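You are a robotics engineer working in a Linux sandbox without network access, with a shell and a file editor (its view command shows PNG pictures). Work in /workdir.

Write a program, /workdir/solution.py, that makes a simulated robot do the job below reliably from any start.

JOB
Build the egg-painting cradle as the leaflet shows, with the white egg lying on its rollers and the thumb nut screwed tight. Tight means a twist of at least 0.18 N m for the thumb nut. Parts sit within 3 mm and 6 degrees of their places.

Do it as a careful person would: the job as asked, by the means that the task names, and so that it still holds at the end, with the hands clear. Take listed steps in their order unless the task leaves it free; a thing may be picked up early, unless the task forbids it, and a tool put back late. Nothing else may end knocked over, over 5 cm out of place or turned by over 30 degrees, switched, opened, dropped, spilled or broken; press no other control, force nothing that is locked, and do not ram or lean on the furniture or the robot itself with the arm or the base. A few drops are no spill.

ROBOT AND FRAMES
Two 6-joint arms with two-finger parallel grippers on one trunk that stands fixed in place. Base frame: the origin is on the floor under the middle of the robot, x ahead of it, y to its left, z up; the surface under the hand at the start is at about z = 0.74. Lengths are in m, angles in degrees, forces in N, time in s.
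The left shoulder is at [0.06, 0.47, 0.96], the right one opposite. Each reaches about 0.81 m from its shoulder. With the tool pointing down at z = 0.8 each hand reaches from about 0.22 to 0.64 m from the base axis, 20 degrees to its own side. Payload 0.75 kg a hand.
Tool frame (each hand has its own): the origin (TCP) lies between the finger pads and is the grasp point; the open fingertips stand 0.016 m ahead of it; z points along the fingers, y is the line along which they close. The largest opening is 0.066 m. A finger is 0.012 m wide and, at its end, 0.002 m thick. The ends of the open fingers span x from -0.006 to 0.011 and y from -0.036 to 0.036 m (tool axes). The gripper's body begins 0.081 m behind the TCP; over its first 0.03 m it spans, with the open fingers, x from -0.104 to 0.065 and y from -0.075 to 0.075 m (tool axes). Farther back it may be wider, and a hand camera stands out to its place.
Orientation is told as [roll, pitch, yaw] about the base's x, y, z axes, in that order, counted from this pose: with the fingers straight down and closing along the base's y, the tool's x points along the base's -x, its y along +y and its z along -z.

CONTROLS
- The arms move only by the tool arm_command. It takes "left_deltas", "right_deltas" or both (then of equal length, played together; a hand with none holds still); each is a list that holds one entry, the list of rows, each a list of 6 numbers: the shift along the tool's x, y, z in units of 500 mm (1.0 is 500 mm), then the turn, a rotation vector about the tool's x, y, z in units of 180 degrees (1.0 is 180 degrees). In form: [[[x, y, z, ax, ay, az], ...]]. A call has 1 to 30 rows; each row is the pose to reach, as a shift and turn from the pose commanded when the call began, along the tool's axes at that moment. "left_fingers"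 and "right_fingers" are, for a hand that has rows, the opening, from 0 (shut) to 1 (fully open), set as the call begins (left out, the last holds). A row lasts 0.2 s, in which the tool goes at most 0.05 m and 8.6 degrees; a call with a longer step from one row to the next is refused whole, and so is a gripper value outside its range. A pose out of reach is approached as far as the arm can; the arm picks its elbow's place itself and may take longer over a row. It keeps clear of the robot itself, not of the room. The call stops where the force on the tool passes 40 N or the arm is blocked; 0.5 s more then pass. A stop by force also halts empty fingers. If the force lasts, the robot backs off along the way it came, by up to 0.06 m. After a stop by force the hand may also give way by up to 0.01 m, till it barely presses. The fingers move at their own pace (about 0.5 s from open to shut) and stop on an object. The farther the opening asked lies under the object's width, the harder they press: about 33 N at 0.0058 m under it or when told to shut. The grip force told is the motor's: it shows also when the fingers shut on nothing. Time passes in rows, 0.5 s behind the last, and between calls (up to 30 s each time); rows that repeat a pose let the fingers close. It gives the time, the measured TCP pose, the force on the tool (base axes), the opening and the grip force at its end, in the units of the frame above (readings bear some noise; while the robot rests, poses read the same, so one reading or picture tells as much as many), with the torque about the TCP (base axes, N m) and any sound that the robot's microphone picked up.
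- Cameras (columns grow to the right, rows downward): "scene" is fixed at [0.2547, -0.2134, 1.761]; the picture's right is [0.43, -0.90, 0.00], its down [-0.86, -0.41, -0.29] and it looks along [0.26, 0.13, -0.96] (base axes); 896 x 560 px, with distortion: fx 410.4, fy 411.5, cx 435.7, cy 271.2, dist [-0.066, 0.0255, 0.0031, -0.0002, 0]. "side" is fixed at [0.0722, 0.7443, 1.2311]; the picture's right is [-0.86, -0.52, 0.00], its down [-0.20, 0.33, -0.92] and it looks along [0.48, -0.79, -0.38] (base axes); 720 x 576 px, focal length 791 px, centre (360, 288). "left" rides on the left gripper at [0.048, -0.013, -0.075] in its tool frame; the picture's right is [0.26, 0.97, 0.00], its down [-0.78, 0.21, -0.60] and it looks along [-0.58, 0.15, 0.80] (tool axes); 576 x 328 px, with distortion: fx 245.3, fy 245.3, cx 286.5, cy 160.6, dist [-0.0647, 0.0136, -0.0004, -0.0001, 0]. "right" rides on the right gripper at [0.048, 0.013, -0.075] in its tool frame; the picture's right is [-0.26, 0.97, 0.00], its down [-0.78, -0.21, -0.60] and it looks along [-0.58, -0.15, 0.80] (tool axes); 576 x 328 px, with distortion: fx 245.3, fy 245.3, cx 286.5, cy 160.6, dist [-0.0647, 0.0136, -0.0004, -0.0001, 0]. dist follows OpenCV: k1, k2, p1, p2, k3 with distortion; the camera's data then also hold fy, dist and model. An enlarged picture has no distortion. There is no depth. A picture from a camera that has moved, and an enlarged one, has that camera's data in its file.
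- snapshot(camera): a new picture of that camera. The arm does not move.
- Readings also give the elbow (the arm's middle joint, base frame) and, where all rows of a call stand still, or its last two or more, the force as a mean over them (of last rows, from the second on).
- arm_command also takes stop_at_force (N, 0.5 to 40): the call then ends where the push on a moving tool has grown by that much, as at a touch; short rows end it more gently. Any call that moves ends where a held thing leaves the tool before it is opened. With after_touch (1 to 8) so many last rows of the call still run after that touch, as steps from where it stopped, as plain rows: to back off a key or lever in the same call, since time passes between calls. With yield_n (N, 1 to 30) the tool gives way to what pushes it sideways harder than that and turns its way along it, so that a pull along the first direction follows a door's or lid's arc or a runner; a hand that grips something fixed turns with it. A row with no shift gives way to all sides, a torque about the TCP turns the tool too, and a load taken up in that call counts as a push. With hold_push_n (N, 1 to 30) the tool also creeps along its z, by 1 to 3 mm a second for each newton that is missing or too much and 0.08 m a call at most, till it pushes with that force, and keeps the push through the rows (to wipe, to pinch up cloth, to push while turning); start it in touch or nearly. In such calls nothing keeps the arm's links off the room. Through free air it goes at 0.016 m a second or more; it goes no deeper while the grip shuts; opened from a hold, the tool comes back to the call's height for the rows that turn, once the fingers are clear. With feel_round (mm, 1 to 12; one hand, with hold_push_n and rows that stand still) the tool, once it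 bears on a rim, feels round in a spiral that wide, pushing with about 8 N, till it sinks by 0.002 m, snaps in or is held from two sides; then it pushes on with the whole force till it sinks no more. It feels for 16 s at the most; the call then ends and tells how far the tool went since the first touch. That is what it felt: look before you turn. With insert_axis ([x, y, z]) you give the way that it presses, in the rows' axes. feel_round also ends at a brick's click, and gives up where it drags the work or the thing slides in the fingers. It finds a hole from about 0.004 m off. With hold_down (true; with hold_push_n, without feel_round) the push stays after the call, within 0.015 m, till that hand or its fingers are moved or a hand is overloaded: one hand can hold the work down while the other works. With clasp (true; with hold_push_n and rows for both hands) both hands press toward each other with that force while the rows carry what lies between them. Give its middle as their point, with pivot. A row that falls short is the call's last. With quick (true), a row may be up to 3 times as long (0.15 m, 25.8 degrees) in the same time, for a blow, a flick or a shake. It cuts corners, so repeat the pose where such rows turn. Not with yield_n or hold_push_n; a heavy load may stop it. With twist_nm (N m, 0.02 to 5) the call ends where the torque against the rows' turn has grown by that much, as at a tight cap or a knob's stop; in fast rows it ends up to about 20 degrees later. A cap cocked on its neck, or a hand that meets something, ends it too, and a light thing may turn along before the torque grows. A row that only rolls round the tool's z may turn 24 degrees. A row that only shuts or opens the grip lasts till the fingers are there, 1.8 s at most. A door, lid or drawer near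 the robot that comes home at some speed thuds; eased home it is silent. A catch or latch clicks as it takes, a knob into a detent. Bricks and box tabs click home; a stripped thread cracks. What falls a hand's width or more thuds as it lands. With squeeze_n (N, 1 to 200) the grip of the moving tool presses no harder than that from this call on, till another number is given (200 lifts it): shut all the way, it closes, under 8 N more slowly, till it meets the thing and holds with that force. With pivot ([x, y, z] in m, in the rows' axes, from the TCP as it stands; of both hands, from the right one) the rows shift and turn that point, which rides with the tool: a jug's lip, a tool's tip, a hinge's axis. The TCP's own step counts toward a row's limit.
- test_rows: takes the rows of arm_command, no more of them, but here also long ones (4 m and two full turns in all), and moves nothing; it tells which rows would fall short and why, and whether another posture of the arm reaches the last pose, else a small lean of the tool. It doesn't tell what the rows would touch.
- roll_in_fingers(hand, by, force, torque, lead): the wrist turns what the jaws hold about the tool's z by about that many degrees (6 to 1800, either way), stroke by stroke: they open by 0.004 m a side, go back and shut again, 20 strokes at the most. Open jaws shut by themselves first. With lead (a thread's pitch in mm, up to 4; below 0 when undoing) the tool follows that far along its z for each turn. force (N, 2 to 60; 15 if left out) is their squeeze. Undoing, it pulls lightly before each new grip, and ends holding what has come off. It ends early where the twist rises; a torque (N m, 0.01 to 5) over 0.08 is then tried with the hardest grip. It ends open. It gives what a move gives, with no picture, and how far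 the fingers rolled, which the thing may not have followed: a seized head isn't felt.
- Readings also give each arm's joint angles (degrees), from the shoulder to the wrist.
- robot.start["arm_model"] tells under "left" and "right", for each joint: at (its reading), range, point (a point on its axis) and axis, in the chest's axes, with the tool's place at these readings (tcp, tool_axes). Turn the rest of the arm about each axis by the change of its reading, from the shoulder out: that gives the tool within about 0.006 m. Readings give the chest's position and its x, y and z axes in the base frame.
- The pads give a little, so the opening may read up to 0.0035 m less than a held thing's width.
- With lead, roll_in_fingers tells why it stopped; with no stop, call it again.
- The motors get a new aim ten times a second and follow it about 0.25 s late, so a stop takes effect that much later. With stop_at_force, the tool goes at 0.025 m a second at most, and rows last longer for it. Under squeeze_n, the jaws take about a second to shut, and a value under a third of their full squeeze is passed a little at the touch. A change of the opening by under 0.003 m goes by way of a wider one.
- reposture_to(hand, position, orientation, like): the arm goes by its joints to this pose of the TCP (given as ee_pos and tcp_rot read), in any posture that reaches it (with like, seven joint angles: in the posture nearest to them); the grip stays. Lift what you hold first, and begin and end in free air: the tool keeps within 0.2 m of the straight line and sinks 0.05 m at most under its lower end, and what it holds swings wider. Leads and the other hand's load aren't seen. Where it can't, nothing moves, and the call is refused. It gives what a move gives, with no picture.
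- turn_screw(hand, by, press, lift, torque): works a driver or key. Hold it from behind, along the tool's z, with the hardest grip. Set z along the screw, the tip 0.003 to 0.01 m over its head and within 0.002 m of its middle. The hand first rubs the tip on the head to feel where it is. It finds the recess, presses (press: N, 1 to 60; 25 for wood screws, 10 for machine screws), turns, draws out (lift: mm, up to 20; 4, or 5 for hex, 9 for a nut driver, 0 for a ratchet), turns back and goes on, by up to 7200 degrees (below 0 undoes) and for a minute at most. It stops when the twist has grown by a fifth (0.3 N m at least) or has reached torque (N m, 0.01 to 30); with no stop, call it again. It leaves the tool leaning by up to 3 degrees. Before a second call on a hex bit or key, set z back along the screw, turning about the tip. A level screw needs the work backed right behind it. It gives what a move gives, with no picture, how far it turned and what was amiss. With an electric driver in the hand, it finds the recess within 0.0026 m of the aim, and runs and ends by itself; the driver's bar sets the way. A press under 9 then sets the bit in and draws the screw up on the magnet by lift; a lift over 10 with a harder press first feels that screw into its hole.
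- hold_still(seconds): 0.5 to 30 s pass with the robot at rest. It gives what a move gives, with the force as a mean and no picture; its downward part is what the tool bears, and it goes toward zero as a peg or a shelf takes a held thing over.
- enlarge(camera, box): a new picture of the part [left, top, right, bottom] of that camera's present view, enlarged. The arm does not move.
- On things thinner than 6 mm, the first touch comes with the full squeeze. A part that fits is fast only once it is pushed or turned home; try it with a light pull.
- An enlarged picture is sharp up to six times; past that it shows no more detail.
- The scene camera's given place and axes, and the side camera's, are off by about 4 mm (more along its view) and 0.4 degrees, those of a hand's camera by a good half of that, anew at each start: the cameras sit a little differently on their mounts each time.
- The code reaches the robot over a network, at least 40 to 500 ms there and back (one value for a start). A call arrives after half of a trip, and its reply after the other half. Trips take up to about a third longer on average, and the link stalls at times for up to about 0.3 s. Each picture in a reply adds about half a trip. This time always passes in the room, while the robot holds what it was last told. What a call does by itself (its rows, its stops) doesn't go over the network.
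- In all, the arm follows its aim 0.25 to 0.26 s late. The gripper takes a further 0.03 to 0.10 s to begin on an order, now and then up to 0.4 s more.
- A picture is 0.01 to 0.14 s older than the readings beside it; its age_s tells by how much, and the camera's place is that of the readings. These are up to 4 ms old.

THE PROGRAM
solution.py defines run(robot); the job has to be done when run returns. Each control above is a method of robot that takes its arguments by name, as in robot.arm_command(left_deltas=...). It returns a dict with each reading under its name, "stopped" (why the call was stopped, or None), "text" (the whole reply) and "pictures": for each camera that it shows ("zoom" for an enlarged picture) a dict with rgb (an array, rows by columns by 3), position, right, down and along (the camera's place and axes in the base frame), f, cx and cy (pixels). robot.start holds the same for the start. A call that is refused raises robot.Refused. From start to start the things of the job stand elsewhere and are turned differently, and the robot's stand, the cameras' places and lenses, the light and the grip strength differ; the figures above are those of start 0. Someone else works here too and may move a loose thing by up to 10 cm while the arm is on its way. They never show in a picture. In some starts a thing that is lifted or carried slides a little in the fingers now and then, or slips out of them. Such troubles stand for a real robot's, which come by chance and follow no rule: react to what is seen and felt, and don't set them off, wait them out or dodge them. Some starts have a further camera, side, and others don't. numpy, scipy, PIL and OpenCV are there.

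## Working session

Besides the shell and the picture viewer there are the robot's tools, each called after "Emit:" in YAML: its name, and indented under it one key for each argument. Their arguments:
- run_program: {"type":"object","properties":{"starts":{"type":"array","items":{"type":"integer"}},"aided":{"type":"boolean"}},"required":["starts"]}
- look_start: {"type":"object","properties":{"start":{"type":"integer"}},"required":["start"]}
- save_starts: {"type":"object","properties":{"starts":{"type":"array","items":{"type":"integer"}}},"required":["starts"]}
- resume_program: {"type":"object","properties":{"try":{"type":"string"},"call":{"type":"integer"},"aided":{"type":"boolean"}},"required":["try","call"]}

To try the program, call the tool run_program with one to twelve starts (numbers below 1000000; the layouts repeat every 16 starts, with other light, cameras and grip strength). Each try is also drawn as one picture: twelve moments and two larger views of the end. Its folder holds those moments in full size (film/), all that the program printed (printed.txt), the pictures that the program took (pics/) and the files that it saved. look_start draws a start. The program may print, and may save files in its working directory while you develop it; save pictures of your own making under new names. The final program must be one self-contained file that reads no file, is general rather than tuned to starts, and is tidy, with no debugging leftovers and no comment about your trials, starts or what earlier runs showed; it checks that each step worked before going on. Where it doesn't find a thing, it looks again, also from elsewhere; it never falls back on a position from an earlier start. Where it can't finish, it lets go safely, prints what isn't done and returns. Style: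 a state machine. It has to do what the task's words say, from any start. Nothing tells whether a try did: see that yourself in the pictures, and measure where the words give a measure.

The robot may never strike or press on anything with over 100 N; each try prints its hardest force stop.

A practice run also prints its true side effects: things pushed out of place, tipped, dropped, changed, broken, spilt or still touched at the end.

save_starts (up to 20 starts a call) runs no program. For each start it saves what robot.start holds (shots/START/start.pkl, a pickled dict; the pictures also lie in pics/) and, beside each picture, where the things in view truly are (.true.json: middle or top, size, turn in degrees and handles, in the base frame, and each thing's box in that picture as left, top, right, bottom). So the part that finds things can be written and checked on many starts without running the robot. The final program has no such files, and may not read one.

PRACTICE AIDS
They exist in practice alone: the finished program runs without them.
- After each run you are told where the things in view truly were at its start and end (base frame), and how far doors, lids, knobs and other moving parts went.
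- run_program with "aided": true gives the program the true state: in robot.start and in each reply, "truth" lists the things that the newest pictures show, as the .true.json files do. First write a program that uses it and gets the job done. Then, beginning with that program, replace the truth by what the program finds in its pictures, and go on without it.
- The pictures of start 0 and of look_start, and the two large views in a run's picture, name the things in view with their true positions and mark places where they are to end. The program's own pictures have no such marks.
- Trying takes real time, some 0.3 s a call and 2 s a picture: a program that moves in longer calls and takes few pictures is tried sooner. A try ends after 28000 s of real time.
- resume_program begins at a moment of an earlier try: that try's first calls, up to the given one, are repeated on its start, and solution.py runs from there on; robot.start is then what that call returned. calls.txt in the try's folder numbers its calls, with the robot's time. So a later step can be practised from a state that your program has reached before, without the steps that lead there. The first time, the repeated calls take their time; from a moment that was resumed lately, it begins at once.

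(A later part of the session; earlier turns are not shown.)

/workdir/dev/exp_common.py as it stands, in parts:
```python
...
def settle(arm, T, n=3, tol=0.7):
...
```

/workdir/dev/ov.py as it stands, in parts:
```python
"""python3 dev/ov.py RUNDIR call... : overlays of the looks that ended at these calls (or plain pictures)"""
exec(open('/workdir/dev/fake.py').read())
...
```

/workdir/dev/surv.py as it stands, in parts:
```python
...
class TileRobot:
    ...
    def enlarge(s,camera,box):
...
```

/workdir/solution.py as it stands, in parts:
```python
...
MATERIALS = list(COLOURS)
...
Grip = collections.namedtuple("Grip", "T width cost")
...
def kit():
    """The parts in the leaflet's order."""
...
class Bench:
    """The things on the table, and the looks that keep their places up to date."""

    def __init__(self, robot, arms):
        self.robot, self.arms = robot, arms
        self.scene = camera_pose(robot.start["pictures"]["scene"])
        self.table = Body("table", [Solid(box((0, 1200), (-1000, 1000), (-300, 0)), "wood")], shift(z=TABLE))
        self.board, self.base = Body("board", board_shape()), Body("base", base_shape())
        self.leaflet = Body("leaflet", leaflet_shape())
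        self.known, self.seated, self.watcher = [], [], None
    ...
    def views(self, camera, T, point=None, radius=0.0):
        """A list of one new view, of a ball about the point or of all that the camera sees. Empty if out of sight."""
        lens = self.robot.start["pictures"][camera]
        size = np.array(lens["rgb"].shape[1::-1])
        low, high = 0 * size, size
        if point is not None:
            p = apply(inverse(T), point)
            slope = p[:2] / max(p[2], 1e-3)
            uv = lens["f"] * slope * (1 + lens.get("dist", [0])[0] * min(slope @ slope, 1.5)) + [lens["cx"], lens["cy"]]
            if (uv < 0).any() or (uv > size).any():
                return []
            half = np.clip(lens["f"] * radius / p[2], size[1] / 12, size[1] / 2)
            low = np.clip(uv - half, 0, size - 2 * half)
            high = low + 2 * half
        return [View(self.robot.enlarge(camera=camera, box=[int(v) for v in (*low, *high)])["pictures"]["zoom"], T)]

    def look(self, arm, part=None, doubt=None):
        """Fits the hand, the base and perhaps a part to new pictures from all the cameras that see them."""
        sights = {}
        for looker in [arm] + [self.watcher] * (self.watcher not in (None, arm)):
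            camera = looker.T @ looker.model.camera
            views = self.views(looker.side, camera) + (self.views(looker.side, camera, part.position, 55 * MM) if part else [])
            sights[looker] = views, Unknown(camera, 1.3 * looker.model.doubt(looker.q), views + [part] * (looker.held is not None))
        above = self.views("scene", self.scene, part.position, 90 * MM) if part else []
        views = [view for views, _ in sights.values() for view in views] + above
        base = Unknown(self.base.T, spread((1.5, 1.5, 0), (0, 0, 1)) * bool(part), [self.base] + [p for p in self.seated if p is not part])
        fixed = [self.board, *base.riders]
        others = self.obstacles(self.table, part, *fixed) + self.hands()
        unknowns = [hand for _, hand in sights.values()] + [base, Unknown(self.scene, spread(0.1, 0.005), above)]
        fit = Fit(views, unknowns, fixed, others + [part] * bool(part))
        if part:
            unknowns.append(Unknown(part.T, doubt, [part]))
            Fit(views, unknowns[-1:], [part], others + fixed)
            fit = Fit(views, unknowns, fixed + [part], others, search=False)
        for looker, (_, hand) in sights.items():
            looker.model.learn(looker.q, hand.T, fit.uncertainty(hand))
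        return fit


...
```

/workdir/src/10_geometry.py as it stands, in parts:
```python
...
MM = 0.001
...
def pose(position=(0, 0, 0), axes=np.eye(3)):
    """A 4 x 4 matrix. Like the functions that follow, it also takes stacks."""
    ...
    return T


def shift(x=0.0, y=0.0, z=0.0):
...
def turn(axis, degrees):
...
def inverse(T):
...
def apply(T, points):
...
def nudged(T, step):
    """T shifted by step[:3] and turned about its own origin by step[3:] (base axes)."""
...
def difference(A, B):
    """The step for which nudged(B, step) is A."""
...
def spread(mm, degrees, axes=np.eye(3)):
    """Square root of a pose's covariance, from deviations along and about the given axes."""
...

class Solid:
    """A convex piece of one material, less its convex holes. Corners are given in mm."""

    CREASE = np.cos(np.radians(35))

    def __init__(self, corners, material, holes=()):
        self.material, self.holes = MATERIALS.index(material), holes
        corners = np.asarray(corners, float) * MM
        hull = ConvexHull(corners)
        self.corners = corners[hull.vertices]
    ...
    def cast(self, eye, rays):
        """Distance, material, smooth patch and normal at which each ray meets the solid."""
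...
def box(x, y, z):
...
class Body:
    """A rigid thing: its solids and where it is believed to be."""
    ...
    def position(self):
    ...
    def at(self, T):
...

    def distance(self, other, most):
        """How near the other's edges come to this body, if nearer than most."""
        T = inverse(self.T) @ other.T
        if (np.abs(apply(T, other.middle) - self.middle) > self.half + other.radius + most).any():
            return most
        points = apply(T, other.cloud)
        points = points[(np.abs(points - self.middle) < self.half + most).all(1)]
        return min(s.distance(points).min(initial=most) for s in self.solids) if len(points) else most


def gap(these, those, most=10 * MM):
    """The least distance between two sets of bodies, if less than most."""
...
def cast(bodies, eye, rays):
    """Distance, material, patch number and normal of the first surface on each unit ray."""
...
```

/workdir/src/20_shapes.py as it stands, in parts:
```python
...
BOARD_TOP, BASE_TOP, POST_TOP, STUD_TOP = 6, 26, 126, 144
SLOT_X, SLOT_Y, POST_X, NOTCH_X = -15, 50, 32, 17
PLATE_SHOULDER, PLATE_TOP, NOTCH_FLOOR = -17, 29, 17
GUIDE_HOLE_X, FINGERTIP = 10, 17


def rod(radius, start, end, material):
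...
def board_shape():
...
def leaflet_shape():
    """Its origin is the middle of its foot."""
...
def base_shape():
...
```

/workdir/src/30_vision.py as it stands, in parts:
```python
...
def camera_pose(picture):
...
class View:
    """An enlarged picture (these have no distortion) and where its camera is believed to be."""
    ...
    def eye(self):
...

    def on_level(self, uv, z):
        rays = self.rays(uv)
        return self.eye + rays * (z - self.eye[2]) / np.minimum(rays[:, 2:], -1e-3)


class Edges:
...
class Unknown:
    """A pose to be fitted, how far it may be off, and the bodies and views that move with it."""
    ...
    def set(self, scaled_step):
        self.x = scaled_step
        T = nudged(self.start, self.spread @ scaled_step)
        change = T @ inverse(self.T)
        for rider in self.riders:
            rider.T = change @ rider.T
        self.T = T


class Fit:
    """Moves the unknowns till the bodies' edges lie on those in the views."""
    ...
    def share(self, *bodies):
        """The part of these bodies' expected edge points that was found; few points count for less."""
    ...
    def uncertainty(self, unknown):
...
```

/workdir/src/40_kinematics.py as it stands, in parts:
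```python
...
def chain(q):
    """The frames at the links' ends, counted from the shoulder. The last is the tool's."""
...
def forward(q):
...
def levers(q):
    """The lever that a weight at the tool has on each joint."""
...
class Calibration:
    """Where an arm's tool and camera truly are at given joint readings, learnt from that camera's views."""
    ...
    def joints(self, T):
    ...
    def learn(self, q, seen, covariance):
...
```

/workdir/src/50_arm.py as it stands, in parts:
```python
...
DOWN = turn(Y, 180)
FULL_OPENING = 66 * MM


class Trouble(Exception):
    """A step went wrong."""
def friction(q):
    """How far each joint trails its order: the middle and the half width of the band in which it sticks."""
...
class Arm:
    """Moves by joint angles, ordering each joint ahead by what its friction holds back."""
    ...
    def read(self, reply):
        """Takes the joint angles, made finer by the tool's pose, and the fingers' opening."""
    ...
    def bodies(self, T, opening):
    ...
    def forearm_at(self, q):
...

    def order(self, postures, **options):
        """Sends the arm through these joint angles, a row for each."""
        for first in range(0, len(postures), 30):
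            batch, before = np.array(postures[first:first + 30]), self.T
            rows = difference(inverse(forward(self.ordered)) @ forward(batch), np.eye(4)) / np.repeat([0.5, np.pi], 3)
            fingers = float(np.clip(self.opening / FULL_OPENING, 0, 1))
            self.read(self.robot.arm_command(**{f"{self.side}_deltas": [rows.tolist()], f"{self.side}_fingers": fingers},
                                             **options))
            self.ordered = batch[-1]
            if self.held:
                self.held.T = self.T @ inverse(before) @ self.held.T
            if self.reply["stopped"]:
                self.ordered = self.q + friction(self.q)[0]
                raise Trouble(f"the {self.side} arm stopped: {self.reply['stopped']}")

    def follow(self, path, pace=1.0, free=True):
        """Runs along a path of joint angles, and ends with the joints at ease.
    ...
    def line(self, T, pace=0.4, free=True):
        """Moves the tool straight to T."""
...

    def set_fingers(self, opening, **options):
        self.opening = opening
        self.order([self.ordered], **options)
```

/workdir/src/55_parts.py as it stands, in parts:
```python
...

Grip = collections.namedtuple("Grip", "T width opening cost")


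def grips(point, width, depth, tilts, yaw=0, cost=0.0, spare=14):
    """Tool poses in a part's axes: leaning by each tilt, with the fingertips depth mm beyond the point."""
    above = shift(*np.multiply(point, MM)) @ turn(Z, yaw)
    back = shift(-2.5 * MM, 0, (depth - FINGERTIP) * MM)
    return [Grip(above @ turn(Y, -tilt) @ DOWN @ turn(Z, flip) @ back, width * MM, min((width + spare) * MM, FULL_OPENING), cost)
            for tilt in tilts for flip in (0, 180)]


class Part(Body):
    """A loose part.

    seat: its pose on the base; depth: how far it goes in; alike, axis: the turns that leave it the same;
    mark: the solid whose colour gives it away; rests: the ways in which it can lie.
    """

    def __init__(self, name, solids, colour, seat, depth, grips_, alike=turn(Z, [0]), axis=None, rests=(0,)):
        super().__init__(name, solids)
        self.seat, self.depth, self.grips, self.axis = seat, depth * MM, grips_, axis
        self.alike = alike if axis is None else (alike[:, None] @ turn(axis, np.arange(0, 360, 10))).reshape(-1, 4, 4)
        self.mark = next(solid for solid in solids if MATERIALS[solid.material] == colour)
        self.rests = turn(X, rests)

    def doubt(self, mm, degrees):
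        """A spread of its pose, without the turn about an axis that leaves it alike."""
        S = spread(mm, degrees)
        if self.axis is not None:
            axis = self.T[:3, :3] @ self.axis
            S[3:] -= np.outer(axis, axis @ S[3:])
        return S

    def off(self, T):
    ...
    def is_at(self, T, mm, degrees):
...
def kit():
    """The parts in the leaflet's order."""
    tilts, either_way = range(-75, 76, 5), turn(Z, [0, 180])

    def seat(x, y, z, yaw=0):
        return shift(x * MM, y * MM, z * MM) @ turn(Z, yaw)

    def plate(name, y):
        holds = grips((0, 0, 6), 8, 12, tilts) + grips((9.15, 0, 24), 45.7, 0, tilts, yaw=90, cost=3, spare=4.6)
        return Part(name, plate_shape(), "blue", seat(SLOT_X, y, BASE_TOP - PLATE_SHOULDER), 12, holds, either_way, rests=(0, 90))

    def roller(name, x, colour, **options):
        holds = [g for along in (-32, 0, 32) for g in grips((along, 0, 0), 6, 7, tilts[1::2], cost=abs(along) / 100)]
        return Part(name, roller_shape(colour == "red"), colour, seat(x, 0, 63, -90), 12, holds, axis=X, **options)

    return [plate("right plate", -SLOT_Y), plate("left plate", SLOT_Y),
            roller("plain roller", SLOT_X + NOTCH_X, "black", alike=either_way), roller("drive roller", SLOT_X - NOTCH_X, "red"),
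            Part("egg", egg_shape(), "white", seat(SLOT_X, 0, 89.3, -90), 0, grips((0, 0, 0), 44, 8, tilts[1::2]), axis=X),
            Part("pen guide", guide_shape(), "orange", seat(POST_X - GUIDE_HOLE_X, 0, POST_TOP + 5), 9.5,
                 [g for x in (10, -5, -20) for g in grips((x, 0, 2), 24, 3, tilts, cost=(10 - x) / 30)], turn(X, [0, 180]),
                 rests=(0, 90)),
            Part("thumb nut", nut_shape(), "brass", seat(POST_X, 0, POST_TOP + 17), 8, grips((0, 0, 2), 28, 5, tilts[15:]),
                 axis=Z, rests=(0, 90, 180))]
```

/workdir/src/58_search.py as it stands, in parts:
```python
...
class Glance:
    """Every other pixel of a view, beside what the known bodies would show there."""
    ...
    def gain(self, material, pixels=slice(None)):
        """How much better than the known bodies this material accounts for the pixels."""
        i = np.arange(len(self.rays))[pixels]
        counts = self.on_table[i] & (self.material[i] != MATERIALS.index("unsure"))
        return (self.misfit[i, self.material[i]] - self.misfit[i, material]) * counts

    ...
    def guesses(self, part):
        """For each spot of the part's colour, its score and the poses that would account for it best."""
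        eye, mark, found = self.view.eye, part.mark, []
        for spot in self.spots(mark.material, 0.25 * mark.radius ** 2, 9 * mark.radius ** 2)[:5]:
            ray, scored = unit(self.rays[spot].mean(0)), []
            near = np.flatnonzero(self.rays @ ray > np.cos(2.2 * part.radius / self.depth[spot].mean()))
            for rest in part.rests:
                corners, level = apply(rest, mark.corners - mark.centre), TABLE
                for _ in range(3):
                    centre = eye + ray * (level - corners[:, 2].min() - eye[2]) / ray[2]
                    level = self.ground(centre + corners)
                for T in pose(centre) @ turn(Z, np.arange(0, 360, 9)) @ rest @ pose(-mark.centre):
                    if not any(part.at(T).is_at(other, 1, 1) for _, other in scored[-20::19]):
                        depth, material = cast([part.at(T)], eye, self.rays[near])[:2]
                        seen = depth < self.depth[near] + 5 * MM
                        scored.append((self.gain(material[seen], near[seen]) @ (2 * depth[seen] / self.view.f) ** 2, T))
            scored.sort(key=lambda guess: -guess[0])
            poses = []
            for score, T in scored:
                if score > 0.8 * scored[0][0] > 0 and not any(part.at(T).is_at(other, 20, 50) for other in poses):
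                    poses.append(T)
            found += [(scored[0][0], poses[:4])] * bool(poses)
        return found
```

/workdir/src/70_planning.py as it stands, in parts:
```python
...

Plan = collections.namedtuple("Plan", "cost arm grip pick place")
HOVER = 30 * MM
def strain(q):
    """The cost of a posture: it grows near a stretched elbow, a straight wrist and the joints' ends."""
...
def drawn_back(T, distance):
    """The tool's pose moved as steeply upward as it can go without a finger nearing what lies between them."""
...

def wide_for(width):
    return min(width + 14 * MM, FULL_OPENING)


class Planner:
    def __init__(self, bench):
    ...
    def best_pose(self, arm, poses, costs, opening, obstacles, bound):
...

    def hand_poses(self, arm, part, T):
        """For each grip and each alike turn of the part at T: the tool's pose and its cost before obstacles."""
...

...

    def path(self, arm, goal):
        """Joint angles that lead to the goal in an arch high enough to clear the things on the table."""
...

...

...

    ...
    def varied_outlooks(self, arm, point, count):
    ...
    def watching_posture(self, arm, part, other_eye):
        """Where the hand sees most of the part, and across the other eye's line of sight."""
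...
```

```bash
cd /workdir && cp -r src /tmp/src_old && cat > dev/sub.py <<'E'
def sub(f,a,b):
    f='/workdir/'+f if '/' in f else __import__('glob').glob('/workdir/src/'+f+'*')[0]
    s=open(f).read(); assert s.count(a)==1,(f,s.count(a),a); open(f,'w').write(s.replace(a,b))
E
python3 - <<'E'
exec(open('/workdir/dev/sub.py').read())
sub('58','''                    if not any(part.at(T).is_at(other, 1, 1) for _, other in scored[-20::19]):
                        depth, material = cast([part.at(T)], eye, self.rays[near])[:2]
                        seen = depth < self.depth[near] + 5 * MM
                        scored.append((self.gain(material[seen], near[seen]) @ (2 * depth[seen] / self.view.f) ** 2, T))
''','''                    depth, material = cast([part.at(T)], eye, self.rays[near])[:2]
                    seen = depth < self.depth[near] + 5 * MM
                    scored.append((self.gain(material[seen], near[seen]) @ (2 * depth[seen] / self.view.f) ** 2, T))
''')
sub('58','mark.centre), TABLE\n','mark.centre), TABLE + 20 * MM\n')
sub('58','(self.material[i] != MATERIALS.index("unsure"))','(self.material[i] < MATERIALS.index("paper"))')
sub('55','''    mark: the solid whose colour gives it away; rests: the ways in which it can lie.
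''','''    mark: the solid whose colour gives it away; rests: the ways in which it can lie; sweep: the turn that it gets at its seat.
''')
sub('55','axis=None, rests=(0,)):','axis=None, rests=(0,), sweep=0):')
sub('55','self.rests = turn(X, rests)','self.rests, self.sweep, self.guesses = turn(X, rests), sweep, []')
sub('55','''seat(POST_X, 0, POST_TOP + 17), 8, grips((0, 0, 2), 28, 5, tilts[15:]),
                 axis=Z, rests=(0, 90, 180))]''','''seat(POST_X, 0, NUT_HOME + THREAD), 2.2,
                 grips((0, 0, 2), 28, 5, range(0, 76, 5)) + grips((0, 0, 1), 28, 1, range(80, 181, 10), cost=1),
                 axis=Z, rests=(0, 90, 180), sweep=60)]''')
sub('20','GUIDE_HOLE_X, FINGERTIP = 10, 17\n','GUIDE_HOLE_X, FINGERTIP = 10, 17\nNUT_HOME, THREAD, PITCH = POST_TOP + 17, 5.9, 1.0\n')
sub('50','''    def set_fingers(self, opening, **options):
        self.opening = opening
        self.order([self.ordered], **options)
''','''    def settle(self, T, tries, mm):
        """Moves to T again and again till the tool comes to rest near enough."""
        for _ in range(tries):
            self.line(T)
            if np.linalg.norm((self.T - T)[:3, 3] * [1, 1, 0.6]) < mm * MM:
                return

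    def ease(self):
        """Takes the load off whatever the tool touches."""
        self.follow([self.q], free=False)

    def press(self, T, newtons):
        """Presses down at T, by ordering the joints as far beyond as they give way under that force."""
        q = self.model.joints(T)
        self.follow([q, q + np.degrees(newtons * levers(q) / STIFFNESS)], 0.2, free=False)

    def set_fingers(self, opening):
        self.opening = opening
        self.order([self.ordered])

    def grips(self, width):
        """Whether the shut fingers have something of this width between them."""
        return max(width - 4.5 * MM, 2.5 * MM) < self.width < width + 2 * MM

    def twist(self):
        """The torque against a clockwise turn about the vertical, as felt by the last joint, which has the least friction."""
        along = forward(self.q)[:3, 2]
        return along @ self.reply[f"{self.side}_torque"] / along[2]
''')
sub('50','FULL_OPENING = 66 * MM\n','FULL_OPENING = 66 * MM\nSTIFFNESS = np.array([200, 300, 250, 15, 60, 10])\n')
sub('50','def order(self, postures, **options):','def order(self, postures):')
sub('50''','''f"{self.side}_fingers": fingers},
                                             **options))''','''f"{self.side}_fingers": fingers}))''')
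E
cat > src/60_bench.py <<'E'
# ---------------------------------------------------------------- what is where

TABLE = 0.74
SEEN = 0.36


class Bench:
    """The things on the table, and the looks that keep their places up to date."""

    def __init__(self, robot, arms):
        self.robot, self.arms = robot, arms
        self.scene = camera_pose(robot.start["pictures"]["scene"])
        self.table = Body("table", [Solid(box((0, 1200), (-1000, 1000), (-300, 0)), "wood")], shift(z=TABLE))
        self.board, self.base = Body("board", board_shape()), Body("base", base_shape())
        self.leaflet = Body("leaflet", leaflet_shape())
        self.known, self.seated, self.watcher = [], [], None

    def obstacles(self, *but):
        return [b for b in (self.table, self.board, self.base, self.leaflet, *self.known) if b not in but]

    def hands(self, *but):
        return [body for arm in self.arms if arm not in but for body in arm.bodies(arm.T, arm.width) + [arm.forearm_at(arm.q)]]

    def surroundings(self, *bodies):
        return self.obstacles(self.table, *bodies) + self.hands()

    def views(self, camera, T, point=None, radius=0.0, widest=1.0):
        """A list of one new view, of a ball about the point or of all that the camera sees.

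        It is empty if the ball is out of sight, or fills more than the given share of the picture anyway.
        """
        lens = self.robot.start["pictures"][camera]
        size = np.array(lens["rgb"].shape[1::-1])
        low, high = 0 * size, size
        if point is not None:
            p = apply(inverse(T), point)
            slope, half = p[:2] / max(p[2], 1e-3), max(lens["f"] * radius / max(p[2], 1e-3), size[1] / 12)
            uv = lens["f"] * slope * (1 + lens.get("dist", [0])[0] * min(slope @ slope, 1.5)) + [lens["cx"], lens["cy"]]
            if (uv < 0).any() or (uv > size).any() or 2 * half > widest * size[1]:
                return []
            low = np.clip(uv - half, 0, size - 2 * half)
            high = low + 2 * half
        return [View(self.robot.enlarge(camera=camera, box=[int(v) for v in (*low, *high)])["pictures"]["zoom"], T)]

    def overview(self):
        return [view for y in (-0.33, 0, 0.3) for view in self.views("scene", self.scene, (0.5, y, TABLE), 0.32)]

    def refit(self, views, bodies, poses, doubt):
        """Fits the first body, with the rest riding on it, from each pose. Gives (share, pose), best first, and keeps the best."""
        results, holder = [], Unknown(bodies[0].T, doubt, bodies)
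        for T in poses:
            holder.put(T)
            for _ in range(2):
                unknown = Unknown(bodies[0].T, bodies[0].telling(doubt), bodies)
                fit = Fit(views, [unknown], bodies, self.surroundings(*bodies))
                if np.abs(unknown.x).max() < 1:
                    break
            holder.T = unknown.T
            results.append((fit.share(), unknown.T))
        results.sort(key=lambda result: -result[0])
        holder.put(results[0][1])
        return results

    def find_board(self, views):
        """Finds the board, the base on it and the leaflet behind it, and by them the scene camera's own pose."""
        glances = [Glance(view, [self.table]) for view in views]
        spots = [g.view.eye + g.rays[i] * g.depth[i, None] for g in glances for i in g.spots(MATERIALS.index("teal"), 0.002, 1)]
        if not spots:
            raise Trouble("the board isn't to be seen")
        (x, y), (length, width), angle = cv2.minAreaRect(np.vstack(spots)[:, :2].astype(np.float32))
        outline = shift(x, y, TABLE) @ turn(Z, (angle + 90 * (length > width) + 90) % 180 - 90)
        if not self.seated:
            self.base.T = outline
        cradle = [self.base] + self.seated
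        self.refit(views, [self.board], [outline], sliding(6, 1))
        if self.refit(views, cradle, [self.base.T], sliding(8, 4))[0][0] < 0.5:
            x, y, yaw = np.mgrid[-0.09:0.1:0.03, -0.09:0.1:0.03, -16:17:16].reshape(3, -1)
            self.refit(views, cradle, self.base.T @ shift(x, y) @ turn(Z, yaw), sliding(10, 6))
        camera = Unknown(self.scene, spread(5, 0.5), views)
        fit = Fit(views, [camera, Unknown(self.base.T, sliding(2, 1), cradle)], [self.board] + cradle,
                  self.surroundings(self.board, *cradle))
        if min(fit.share(self.board), fit.share(self.base)) < 0.5:
            raise Trouble("the board and the base aren't clearly seen")
        self.scene = camera.T
        self.refit(views, [self.leaflet], self.board.T @ shift(0.165, [-0.1, 0, 0.1]), sliding(28, 4))

    def find_parts(self, views, parts):
        """Searches the views for these parts, the last first, since the drive roller would pass for a plain one."""
        glances = [Glance(view, self.obstacles() + self.hands()) for view in views]
        plates = [part for part in parts if part.name.endswith("plate")]
        for part in [part for part in parts[::-1] if part not in plates] + plates:
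            if part.name == "plain roller" and not any(other.name == "drive roller" for other in self.known):
                continue
            for _, poses in sorted((guess for g in glances for guess in g.guesses(part)), key=lambda guess: -guess[0])[:4]:
                results = self.refit(views, [part], poses, spread(3, 6))
                if results[0][0] > 0.45:
                    part.guesses = [T for share, T in results if share > 0.6 * results[0][0]]
                    self.known.append(part)
                    for glance in glances:
                        glance.add(part)
                    break
        plates = [plate for plate in plates if plate in self.known]
        for plate, guesses in zip(plates, sorted((plate.guesses for plate in plates), key=lambda poses: poses[0][1, 3])):
            plate.T, plate.guesses = guesses[0], guesses

    def look(self, arm, part=None, doubt=None, guesses=()):
        """Fits the hand, the base and perhaps a part to new pictures from all the cameras that see them."""
        sights = {}
        for looker in [arm] + [self.watcher] * (self.watcher not in (None, arm)):
            camera = looker.T @ looker.model.camera
            views = self.views(looker.side, camera)
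            if part:
                views += self.views(looker.side, camera, part.position, min(part.radius + 22 * MM, 58 * MM), 0.72)
            sights[looker] = views, Unknown(camera, 1.3 * looker.model.doubt(looker.q), views + [looker.held] * bool(looker.held))
        above = self.views("scene", self.scene, part.position, 90 * MM) if part else []
        views = [view for views, _ in sights.values() for view in views] + above
        base = Unknown(self.base.T, sliding(1.5, 1), [self.base] + [p for p in self.seated if p is not part])
        fixed = [self.board, *base.riders]
        unknowns = [hand for _, hand in sights.values()] + [base, Unknown(self.scene, spread(0.1, 0.005), above)]
        fit = Fit(views, unknowns, fixed, self.surroundings(*fixed))
        if part:
            self.refit(views, [part], guesses or [part.T], doubt)
            unknowns.append(Unknown(part.T, part.telling(doubt), [part]))
            fit = Fit(views, unknowns, fixed + [part], self.surroundings(part, *fixed), search=False)
        if fit.share() > SEEN:
            for looker, (_, hand) in sights.items():
                looker.model.learn(looker.q, hand.T, fit.uncertainty(hand))
        return fit
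E
python3 - <<'E'
exec(open('/workdir/dev/sub.py').read())
sub('30','''        self.x = scaled_step
        T = nudged(self.start, self.spread @ scaled_step)
        change''','''        self.x = scaled_step
        self.put(nudged(self.start, self.spread @ scaled_step))

    def put(self, T):
        change''')
sub('30','''
    def on_level(self, uv, z):
        rays = self.rays(uv)
        return self.eye + rays * (z - self.eye[2]) / np.minimum(rays[:, 2:], -1e-3)
''','')
sub('10','''class Solid:
''','''def sliding(mm, degrees):
    """The spread of a thing that stands level."""
    return spread((mm, mm, 0), (0, 0, degrees))


class Solid:
''')
sub('10','''    def distance(self, other, most):
''','''    def telling(self, doubt):
        """The part of a spread of its pose that makes a difference."""
        return doubt

    def distance(self, other, most):
''')
sub('55','''    def doubt(self, mm, degrees):
        """A spread of its pose, without the turn about an axis that leaves it alike."""
        S = spread(mm, degrees)
        if self.axis is not None:
            axis = self.T[:3, :3] @ self.axis
            S[3:] -= np.outer(axis, axis @ S[3:])
        return S
''','''    def telling(self, doubt):
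        if self.axis is None:
            return doubt
        spin = np.r_[0, 0, 0, self.T[:3, :3] @ self.axis]
        return doubt - np.outer(spin, spin @ doubt)
''')
s=open('/workdir/src/70_planning.py').read()
i=s.index('    def hand_poses'); j=s.index('    def path(')
s=s[:i]+'''    def hand_poses(self, arm, part, place, holds):
        """For each hold and each alike turn of the part at its place: the tool's pose and its cost before obstacles."""
        poses = place.T @ part.alike @ np.array(holds)[:, None]
        costs = np.full(poses.shape[:2], np.inf)
        corners = np.vstack([solid.corners for solid in arm.palm.solids])
        clear = (poses[..., 2, 2] < -0.15) & ((poses[..., 2, :3] @ corners.T).min(-1) + poses[..., 2, 3] > TABLE + 2 * MM)
        if clear.any():
            costs[clear] = strain(arm.model.joints(poses[clear]))
        costs = np.max([np.roll(costs, k, 1) for k in range(1 + place.sweep // ALIKE_STEP)], axis=0)
        return poses, costs + (1 + poses[..., 2, 2]) + 1.5 * poses[..., 2, 1] ** 2

    def placing(self, arm, part, place, holds, opening, bound=10.0):
        """The cost and the tool's pose for the best of these holds on the part at its place; the pose may be None."""
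        poses, costs = self.hand_poses(arm, part, place, holds)
        return self.best_pose(arm, poses.reshape(-1, 4, 4), costs.ravel(), opening, self.bench.obstacles(part), bound)

    def transfer(self, part, start, place, bound=12.0):
        """The cheapest way to take the part from the pose start to a place in one grip, or None."""
        obstacles, holds, best = self.bench.obstacles(part), [grip.T for grip in part.grips], None
        for arm in self.bench.arms:
            (picks, pick_costs), (ends, end_costs) = (self.hand_poses(arm, part, at, holds) for at in (Place(start), place))
            least = pick_costs.min(1) + end_costs.min(1) + [grip.cost for grip in part.grips]
            for k in np.argsort(least):
                if least[k] >= bound - 0.1:
                    break
                grip = part.grips[k]
                second, end = self.best_pose(arm, ends[k], end_costs[k], grip.parting, obstacles,
                                             bound - grip.cost - pick_costs[k].min())
                if end is not None:
                    first, pick = self.best_pose(arm, picks[k], pick_costs[k], grip.opening, obstacles, bound - grip.cost - second)
                    if pick is not None:
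                        bound = first + second + grip.cost
                        best = Plan(bound, arm, grip, pick, place)
        return best

    def resting_places(self, part):
        """Where the part can be set down for a while: in a free slot, or on a clear patch of the table."""
        bench, rests = self.bench, part.rests
        if part.name.endswith("plate"):
            rests, slot = rests[1:], bench.base.T @ shift(y=-2 * part.seat[1, 3]) @ part.seat
            if gap([part.at(slot)], [other for other in bench.known if other is not part]) > 0:
                yield Place(slot, part.depth)
        for x, y in itertools.product((0.32, 0.4), (0, 0.15, -0.15, 0.38, -0.4)):
            for rest in rests:
                poses = shift(x, y, TABLE - apply(rest, part.cloud)[:, 2].min()) @ turn(Z, np.arange(0, 360, 45)) @ rest
                if gap([part.at(T) for T in poses], bench.obstacles(bench.table, part), 8 * MM) >= 8 * MM:
                    yield from map(Place, poses)

    def relay(self, part, seat):
        """A first move for a part that no single grip takes to its seat: to where a second one can, or else may."""
        bound, best = 30.0, None
        for place in itertools.islice(self.resting_places(part), 50):
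            first = None if part.is_at(place.T, 30, 30) else self.transfer(part, part.T, place, min(bound, 12.0))
            if first:
                second = self.transfer(part, place.T, seat, min(bound - first.cost, 12.0))
                cost = first.cost + (second.cost if second else 15)
                if cost < bound:
                    bound, best = cost, first
            if bound < 7:
                break
        return best

    def screwing(self, nut, stroke):
        """The arm, and its hold on the nut at the start of a stroke."""
        holds = [grip.T for grip in grips((0, 0, 3), 28, 5, range(0, 51, 5))]
        options = [(*self.placing(arm, nut, Place(nut.T, 0, stroke), holds, 42 * MM), arm) for arm in self.bench.arms]
        _, T, arm = min(options, key=lambda option: option[0])
        if T is None:
            raise Trouble("no hand can turn it")
        return arm, inverse(nut.T) @ T

    def pressing(self, arm, others):
        """A pose in which the shut fingertips rest on the base, clear of the other bodies, or None."""
        poses = self.bench.base.T @ np.array([grip.T for x in (-55, -15, 35) for yaw in range(0, 360, 20)
                                              for grip in grips((x, -74 * arm.sign, BASE_TOP), 0, 0, range(0, 51, 10), yaw)])
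        costs = strain(arm.model.joints(poses)) + 3 * (1 + poses[:, 2, 2])
        T = self.best_pose(arm, shift(z=8 * MM) @ poses, costs, 4 * MM, self.bench.obstacles() + others, 10.0)[1]
        return None if T is None else shift(z=-8 * MM + 5.5 * MM * abs(T[2, 0])) @ T

'''+s[j:]
s=s.replace('''def wide_for(width):
    return min(width + 14 * MM, FULL_OPENING)


''','').replace('''Plan = collections''','''Place = collections.namedtuple("Place", "T depth sweep", defaults=(0.0, 0))
Plan = collections''')
open('/workdir/src/70_planning.py','w').write(s)
sub('55','"T width opening cost")\n','"T width opening parting cost")\nALIKE_STEP = 10\n')
sub('55','np.arange(0, 360, 10)','np.arange(0, 360, ALIKE_STEP)')
sub('55','''    return [Grip(above @ turn(Y, -tilt) @ DOWN @ turn(Z, flip) @ back, width * MM, min((width + spare) * MM, FULL_OPENING), cost)
            for tilt in tilts for flip in (0, 180)]''','''    widths = np.array([width, width + spare, width + min(spare, 8.5)]) * MM
    return [Grip(above @ turn(Y, -tilt) @ DOWN @ turn(Z, flip) @ back, *widths, cost) for tilt in tilts for flip in (0, 180)]''')
E
cat > src/80_builder.py <<'E'
# ---------------------------------------------------------------- the state machine

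PATIENCE = 7
STROKE, TIGHT, AMPLY_TIGHT = 90, 0.18, 0.33


class Builder:
    """Each state does one step, checks that it worked, and gives the next state."""

    def __init__(self, robot):
        self.robot, self.parts = robot, kit()
        self.arms = [Arm(robot, side) for side in ("left", "right")]
        self.bench = Bench(robot, self.arms)
        self.planner = Planner(self.bench)
        self.part, self.arm = self.parts[0], self.arms[0]
        self.plan = self.origin = self.place = self.hold = None
        self.setbacks = collections.Counter()
        self.calibrated, self.surveys, self.turned, self.twist = False, 0, 0, 0.0

    def run(self):
        state = self.survey
        while state:
            try:
                state = state()
            except (Trouble, self.robot.Refused) as trouble:
                print(f"{self.part.name}: {trouble}")
                self.setbacks[self.part] += 1
                excess = self.setbacks[self.part] - PATIENCE
                state = self.recover if excess < 3 else self.let_go if excess < 5 else self.report

    # ---- helpers

    @property
    def other(self):
        return self.arms[1 - self.arms.index(self.arm)]

    @property
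    def hopeless(self):
        return self.setbacks[self.part] > PATIENCE

    def seat(self, part):
        return Place(self.bench.base.T @ part.seat, part.depth, part.sweep)

    def go(self, arm, q):
        if self.bench.watcher is arm:
            self.bench.watcher = None
        if np.abs(q - arm.q).max() > 1:
            arm.follow(self.planner.path(arm, q), 0.8 if arm.held else 1.5)

    def park(self, *arms, inward=0):
        for arm in arms:
            self.go(arm, arm.parked + inward * arm.sign * np.eye(6)[0])

    def watch(self, arm, other_eye):
        """Brings the arm's camera to where it sees the part from another side than the other eye. False if it can't."""
        q = self.planner.watching_posture(arm, self.part, other_eye[:3, 3])
        if q is not None:
            self.go(arm, q)
            if arm.opening < FULL_OPENING:
                arm.set_fingers(FULL_OPENING)
            self.bench.watcher = arm
        return q is not None

    def see(self, doubt, guesses=()):
        """Looks at the part, and if need be once more, with more doubt."""
        before = self.part.T
        for widening in (1, 2.5):
            fit = self.bench.look(self.arm, self.part, widening * doubt, guesses)
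            if fit.share(self.part) > SEEN:
                break
            self.part.T = before
        else:
            raise Trouble("it isn't where it was")
        if fit.expected[self.bench.base] > 150 and fit.share(self.bench.base) < 0.25:
            raise Trouble("the base isn't where it was")
        return fit

    def see_held(self):
        if not self.arm.grips(self.plan.grip.width):
            raise Trouble("it isn't held as it was")
        self.see(spread((3.5, 2, 3.5), (3, 5, 3), self.arm.T[:3, :3]))

    def goal(self, height=0.0):
        """Where the part is to be, or that far above. The place is kept in the base's axes, since the base may slide."""
        return shift(z=height) @ self.bench.base.T @ self.place.T

    def tool_for(self, height):
        return self.goal(height) @ inverse(self.part.T) @ self.arm.T

    def height(self):
        return (self.part.T - self.goal())[2, 3]

    def wheel(self, axis, hold, start, end, drift=np.zeros(3)):
        """Turns the hand clockwise about the z of a pose, from one angle to another, and shifts it by drift a stroke."""
        angles = np.linspace(start, end, 2 + int(abs(end - start) / 4.5))[1:]
        poses = pose(np.outer(angles / STROKE, drift)) @ axis @ turn(Z, -angles) @ hold
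        self.arm.follow(self.arm.model.joints(poses), free=self.arm.opening > 0)

    def stroke(self, step, span, enough):
        """Grips the nut, turns it step by step till the twist is enough, lets go and turns back. Gives the twists felt."""
        arm, nut, bench = self.arm, self.part, self.bench
        if bench.look(arm).share(bench.base, *bench.seated) < 0.25:
            raise Trouble("the cradle isn't where it was")
        arm.settle(nut.T @ self.hold, 4, 1.4)
        arm.set_fingers(0)
        if not arm.grips(28 * MM):
            raise Trouble("the fingers missed it")
        axis, twists = shift(z=(arm.T - nut.T @ self.hold)[2, 3]) @ nut.T, []
        homeward = np.clip(0.2 * (self.origin.T - nut.T)[:3, 3], -1.5 * MM, 1.5 * MM) * [1, 1, 0]
        for angle in range(step, span + 1, step):
            self.wheel(axis, self.hold, angle - step, angle, homeward)
            twists.append(arm.twist())
            if twists[-1] > enough:
                break
        arm.ease()
        arm.set_fingers(42 * MM)
        self.turned += angle
        nut.T = shift(z=-min(PITCH * MM * angle / 360, nut.T[2, 3] - TABLE - NUT_HOME * MM)) @ nut.T
        self.wheel(shift(z=4 * MM) @ nut.T, self.hold, angle, 0)
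        return twists

    # ---- finding things

    def survey(self):
        """Finds everything anew from above. The arms wait elsewhere each time, so as to hide something else."""
        bench = self.bench
        self.park(*self.arms, inward=25 * (self.surveys % 2))
        self.surveys += 1
        bench.known = list(bench.seated)
        views = bench.overview()
        bench.find_board(views)
        bench.find_parts(views, [part for part in self.parts if part not in bench.known])
        return self.choose if self.calibrated else self.calibrate

    def calibrate(self):
        """Lets each hand's camera see the board from several sides, to learn where the hand truly is."""
        board = self.bench.board
        for arm in self.arms:
            shares = []
            for q in self.planner.varied_outlooks(arm, apply(board.T, [-0.03, -0.1 * arm.sign, 0]), 6):
                self.go(arm, q)
                shares.append(self.bench.look(arm).share(board))
            self.park(arm)
            if sum(share > 0.6 for share in shares) < 4:
                arm.model = Calibration(*arm.model.nominal)
                raise Trouble(f"the {arm.side} hand's camera doesn't find the board")
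        self.calibrated = True
        return self.choose

    def choose(self):
        left = [part for part in self.parts if part not in self.bench.seated]
        self.part = (left + self.parts[-1:])[0]
        if self.hopeless:
            return self.leave
        if not left:
            return self.inspect if self.twist else self.steady
        return self.locate if self.part in self.bench.known else self.look_around

    def look_around(self):
        """Searches the table with the hands' cameras."""
        bench = self.bench
        for arm in self.arms:
            for x, y in ((0.35, 0.4), (0.6, 0.4), (0.6, 0.1), (0.35, 0.1)):
                for q in self.planner.varied_outlooks(arm, np.array([x, -y * arm.sign, TABLE]), 1):
                    arm.opening = FULL_OPENING
                    self.go(arm, q)
                    bench.find_parts(bench.look(arm).views, [part for part in self.parts if part not in bench.known])
                if self.part in bench.known:
                    return self.locate
            self.park(arm)
        raise Trouble("it isn't to be found")

    def locate(self):
        """Gets the part's pose from above and, with the nearer hand that can, from the side."""
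        for self.arm in sorted(self.arms, key=lambda arm: arm.sign * self.part.position[1]):
            self.park(self.other)
            if self.watch(self.arm, self.bench.scene):
                break
        self.see(spread((4, 4, 7), (9, 9, 5)), self.part.guesses)
        self.surveys = 0
        return self.think

    # ---- moving a part

    def think(self):
        part = self.part
        self.plan = self.planner.transfer(part, part.T, self.seat(part))
        if not self.plan:
            self.setbacks[part] += 1
            self.plan = self.planner.relay(part, self.seat(part))
        if not self.plan:
            raise Trouble("no hand can get at it")
        return self.approach

    def approach(self):
        """Brings the open hand over the part, and makes sure that the part is still there."""
        part, plan, self.arm = self.part, self.plan, self.plan.arm
        planned, self.hold = part.T, inverse(part.T) @ plan.pick
        self.park(self.other)
        self.arm.opening = plan.grip.opening
        self.go(self.arm, self.arm.model.joints(drawn_back(plan.pick, HOVER)))
        self.see(spread(2, 4))
        if part.is_at(planned, 6, 10):
            return self.grip
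        self.setbacks[part] += 1
        return self.leave if self.hopeless else self.think

    def grip(self):
        part, arm, grip = self.part, self.arm, self.plan.grip
        T = part.T @ self.hold
        arm.settle(drawn_back(T, 9 * MM), 3, 0.3 * (grip.opening - grip.width) / MM)
        arm.settle(T, 3, 1.0)
        arm.set_fingers(0)
        if not arm.grips(grip.width):
            raise Trouble("the fingers missed it")
        arm.held, part.T = part, T @ inverse(grip.T)
        self.origin = Place(part.T, part.depth if gap([part], [self.bench.board, self.bench.base]) < -3 * MM else 0.0)
        arm.line(shift(z=HOVER) @ arm.T)
        return self.carry

    def carry(self):
        """Sees how the part sits in the fingers, and takes it over its place, or over another if the hand can't reach that."""
        part, arm = self.part, self.arm
        self.see_held()
        hold = inverse(part.T) @ arm.T
        wanted = [self.plan.place] * (self.setbacks[part] % 4 < 3 and not self.hopeless or self.plan.fresh)
        for place in itertools.chain(wanted, [self.origin], self.planner.resting_places(part)):
            T = self.planner.placing(arm, part, place, [hold], self.plan.grip.parting)[1]
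            if T is not None:
                break
        else:
            return self.let_go
        self.place = place._replace(T=inverse(self.bench.base.T) @ T @ inverse(hold))
        self.park(self.other)
        self.go(arm, arm.model.joints(self.tool_for(place.depth + 22 * MM)))
        self.watch(self.other, arm.T @ arm.model.camera)
        self.see_held()
        arm.line(self.tool_for(place.depth + 12 * MM))
        return self.enter

    def enter(self):
        """Lines the part up just over its place and pecks at it, till it goes in."""
        arm, depth = self.arm, self.place.depth
        for _ in range(6):
            arm.line(self.tool_for(depth + 4 * MM))
            self.see_held()
            arm.settle(self.tool_for(depth + 2.5 * MM), 4, 0.7)
            if not depth:
                return self.lower
            for height in (depth - 1 * MM, depth - 4 * MM):
                arm.line(self.tool_for(height), free=False)
            if self.height() < depth - min(1.8 * MM, depth / 2):
                return self.lower
        raise Trouble("it doesn't go in")

    def lower(self):
        for height in np.arange(-2 * MM, max(self.place.depth - 5 * MM, 2 * MM), 3 * MM)[::-1].tolist() + [-3 * MM]:
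            if self.height() < (0.7 if height > -3 * MM else 1.5) * MM:
                break
            self.arm.line(self.tool_for(height), free=False)
        self.see_held()
        if not self.part.is_at(self.goal(), 3.5, 6):
            raise Trouble("it isn't down in its place")
        if self.place.sweep:
            self.wheel(self.goal(-2 * MM), inverse(self.goal()) @ self.arm.T, 0, self.place.sweep)
        return self.release

    def release(self):
        part, arm = self.part, self.arm
        arm.ease()
        arm.held = None
        arm.set_fingers(self.plan.grip.parting)
        arm.line(drawn_back(arm.T, HOVER))
        self.see(spread(2, 4))
        part.guesses = [part.T]
        if part.is_at(self.seat(part).T, 2.3, 4.5):
            self.bench.seated.append(part)
        elif part.at(self.goal()).is_at(self.seat(part).T, 1, 1):
            raise Trouble("it doesn't sit right")
        else:
            self.setbacks[part] += not part.is_at(self.plan.place.T, 20, 30)
        return self.choose

    # ---- screwing the nut down

    def steady(self):
        """One hand holds the loose base down; the other comes over the nut."""
        nut, bench = self.part, self.bench
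        nut.T = shift(z=(nut.T - self.seat(nut).T)[2, 3]) @ self.seat(nut).T
        self.origin = Place(nut.T)
        self.park(*self.arms)
        self.arm, self.hold = self.planner.screwing(nut, STROKE)
        swept = [body for T in nut.T @ turn(Z, np.linspace(-STROKE, 0, 5)) @ self.hold for body in self.arm.bodies(T, 42 * MM)]
        T, helper = self.planner.pressing(self.other, swept), self.other
        if T is not None:
            helper.opening = 4 * MM
            self.go(helper, helper.model.joints(drawn_back(T, HOVER + 8 * MM)))
            helper.line(shift(z=6 * MM) @ T)
            helper.press(T, 14)
        self.arm.opening = 42 * MM
        self.go(self.arm, self.arm.model.joints(drawn_back(nut.T @ self.hold, HOVER)))
        bench.look(self.arm)
        self.arm.line(shift(z=4 * MM) @ nut.T @ self.hold)
        return self.screw

    def screw(self):
        if self.turned > 1.5 * 360 * THREAD / PITCH:
            self.turned = 0
            return self.inspect
        return self.tighten if max(self.stroke(30, STROKE, TIGHT)) > TIGHT else self.screw

    def tighten(self):
        """A slow stroke with the hardest grip. One high reading might be friction, so it takes two, or an ample one."""
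        twists = sorted(self.stroke(6, 60, AMPLY_TIGHT))
        if twists[-1] < AMPLY_TIGHT and twists[-2] < TIGHT:
            return self.screw
        self.twist = twists[-1]
        return self.inspect

    # ---- ending, and going wrong

    def clear(self):
        """Takes the empty hands off whatever they touch."""
        for arm in (self.arm, self.other):
            if not arm.held and gap(arm.bodies(arm.T, arm.width), self.bench.obstacles(), 15 * MM) < 15 * MM:
                if not arm.opening:
                    arm.ease()
                    arm.set_fingers(arm.width + 10 * MM)
                arm.line(drawn_back(arm.T, HOVER + 10 * MM))

    def inspect(self):
        """Looks the finished cradle over from above and from both sides."""
        bench, nut = self.bench, self.part
        self.clear()
        self.park(self.other)
        self.watch(self.arm, bench.scene)
        self.watch(self.other, self.arm.T @ self.arm.model.camera)
        bench.seated.remove(nut)
        self.twist, twist = 0.0, self.twist
        views = self.see(spread((1, 1, 2), 1.5)).views
        if np.linalg.norm((nut.T - self.seat(nut).T)[:2, 3]) > 3 * MM:
            raise Trouble("it isn't on the stud")
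        bench.seated.append(nut)
        if not twist or nut.position[2] > TABLE + (NUT_HOME + 2) * MM:
            raise Trouble("it isn't screwed down yet")
        self.twist = twist
        for part in self.parts[:-1]:
            if bench.refit(views, [part], [part.T], spread(1.5, 3))[0][0] < 0.25 or not part.is_at(self.seat(part).T, 3, 6):
                bench.seated.remove(part)
        return self.leave

    def recover(self):
        """Lifts a part that is still in the fingers for another go; else clears the hands and starts from a new survey."""
        arm = self.arm
        if arm.held and arm.width > 2.5 * MM:
            self.plan = self.plan._replace(grip=self.plan.grip._replace(width=arm.width + MM), fresh=False)
            if gap([arm.held], self.bench.obstacles(arm.held), 15 * MM) < 15 * MM:
                arm.line(shift(z=HOVER) @ arm.T)
            return self.carry
        arm.held = None
        self.clear()
        return self.leave if self.hopeless else self.survey

    def let_go(self):
        """Without relying on sight, takes a held part back to where the fingers shut on it, and opens them there."""
        arm = self.arm
        if arm.held:
            self.park(self.other)
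            self.go(arm, arm.model.joints(shift(z=HOVER) @ self.origin.T @ self.hold))
            arm.line(self.origin.T @ self.hold, free=False)
            arm.held = None
        self.setbacks[self.part] += 1
        return self.recover

    def leave(self):
        self.park(*self.arms)
        return self.report

    def report(self):
        undone = [f"the {part.name} isn't in its place" for part in self.parts if part not in self.bench.seated]
        undone += ["the thumb nut isn't tight"] * (not self.twist)
        print("Not done: " + "; ".join(undone) if undone else f"Done: the cradle is built and its nut took {self.twist:.2f} N m.")


def run(robot):
    Builder(robot).run()
E
sed -i 's/"cost arm grip pick place")/"cost arm grip pick place fresh", defaults=(True,))/' src/70_planning.py; grep -n namedtuple src/*
```

```text
src/55_parts.py:3:Grip = collections.namedtuple("Grip", "T width opening parting cost")
src/70_planning.py:3:Place = collections.namedtuple("Place", "T depth sweep", defaults=(0.0, 0))
src/70_planning.py:4:Plan = collections.namedtuple("Plan", "cost arm grip pick place fresh", defaults=(True,))
```

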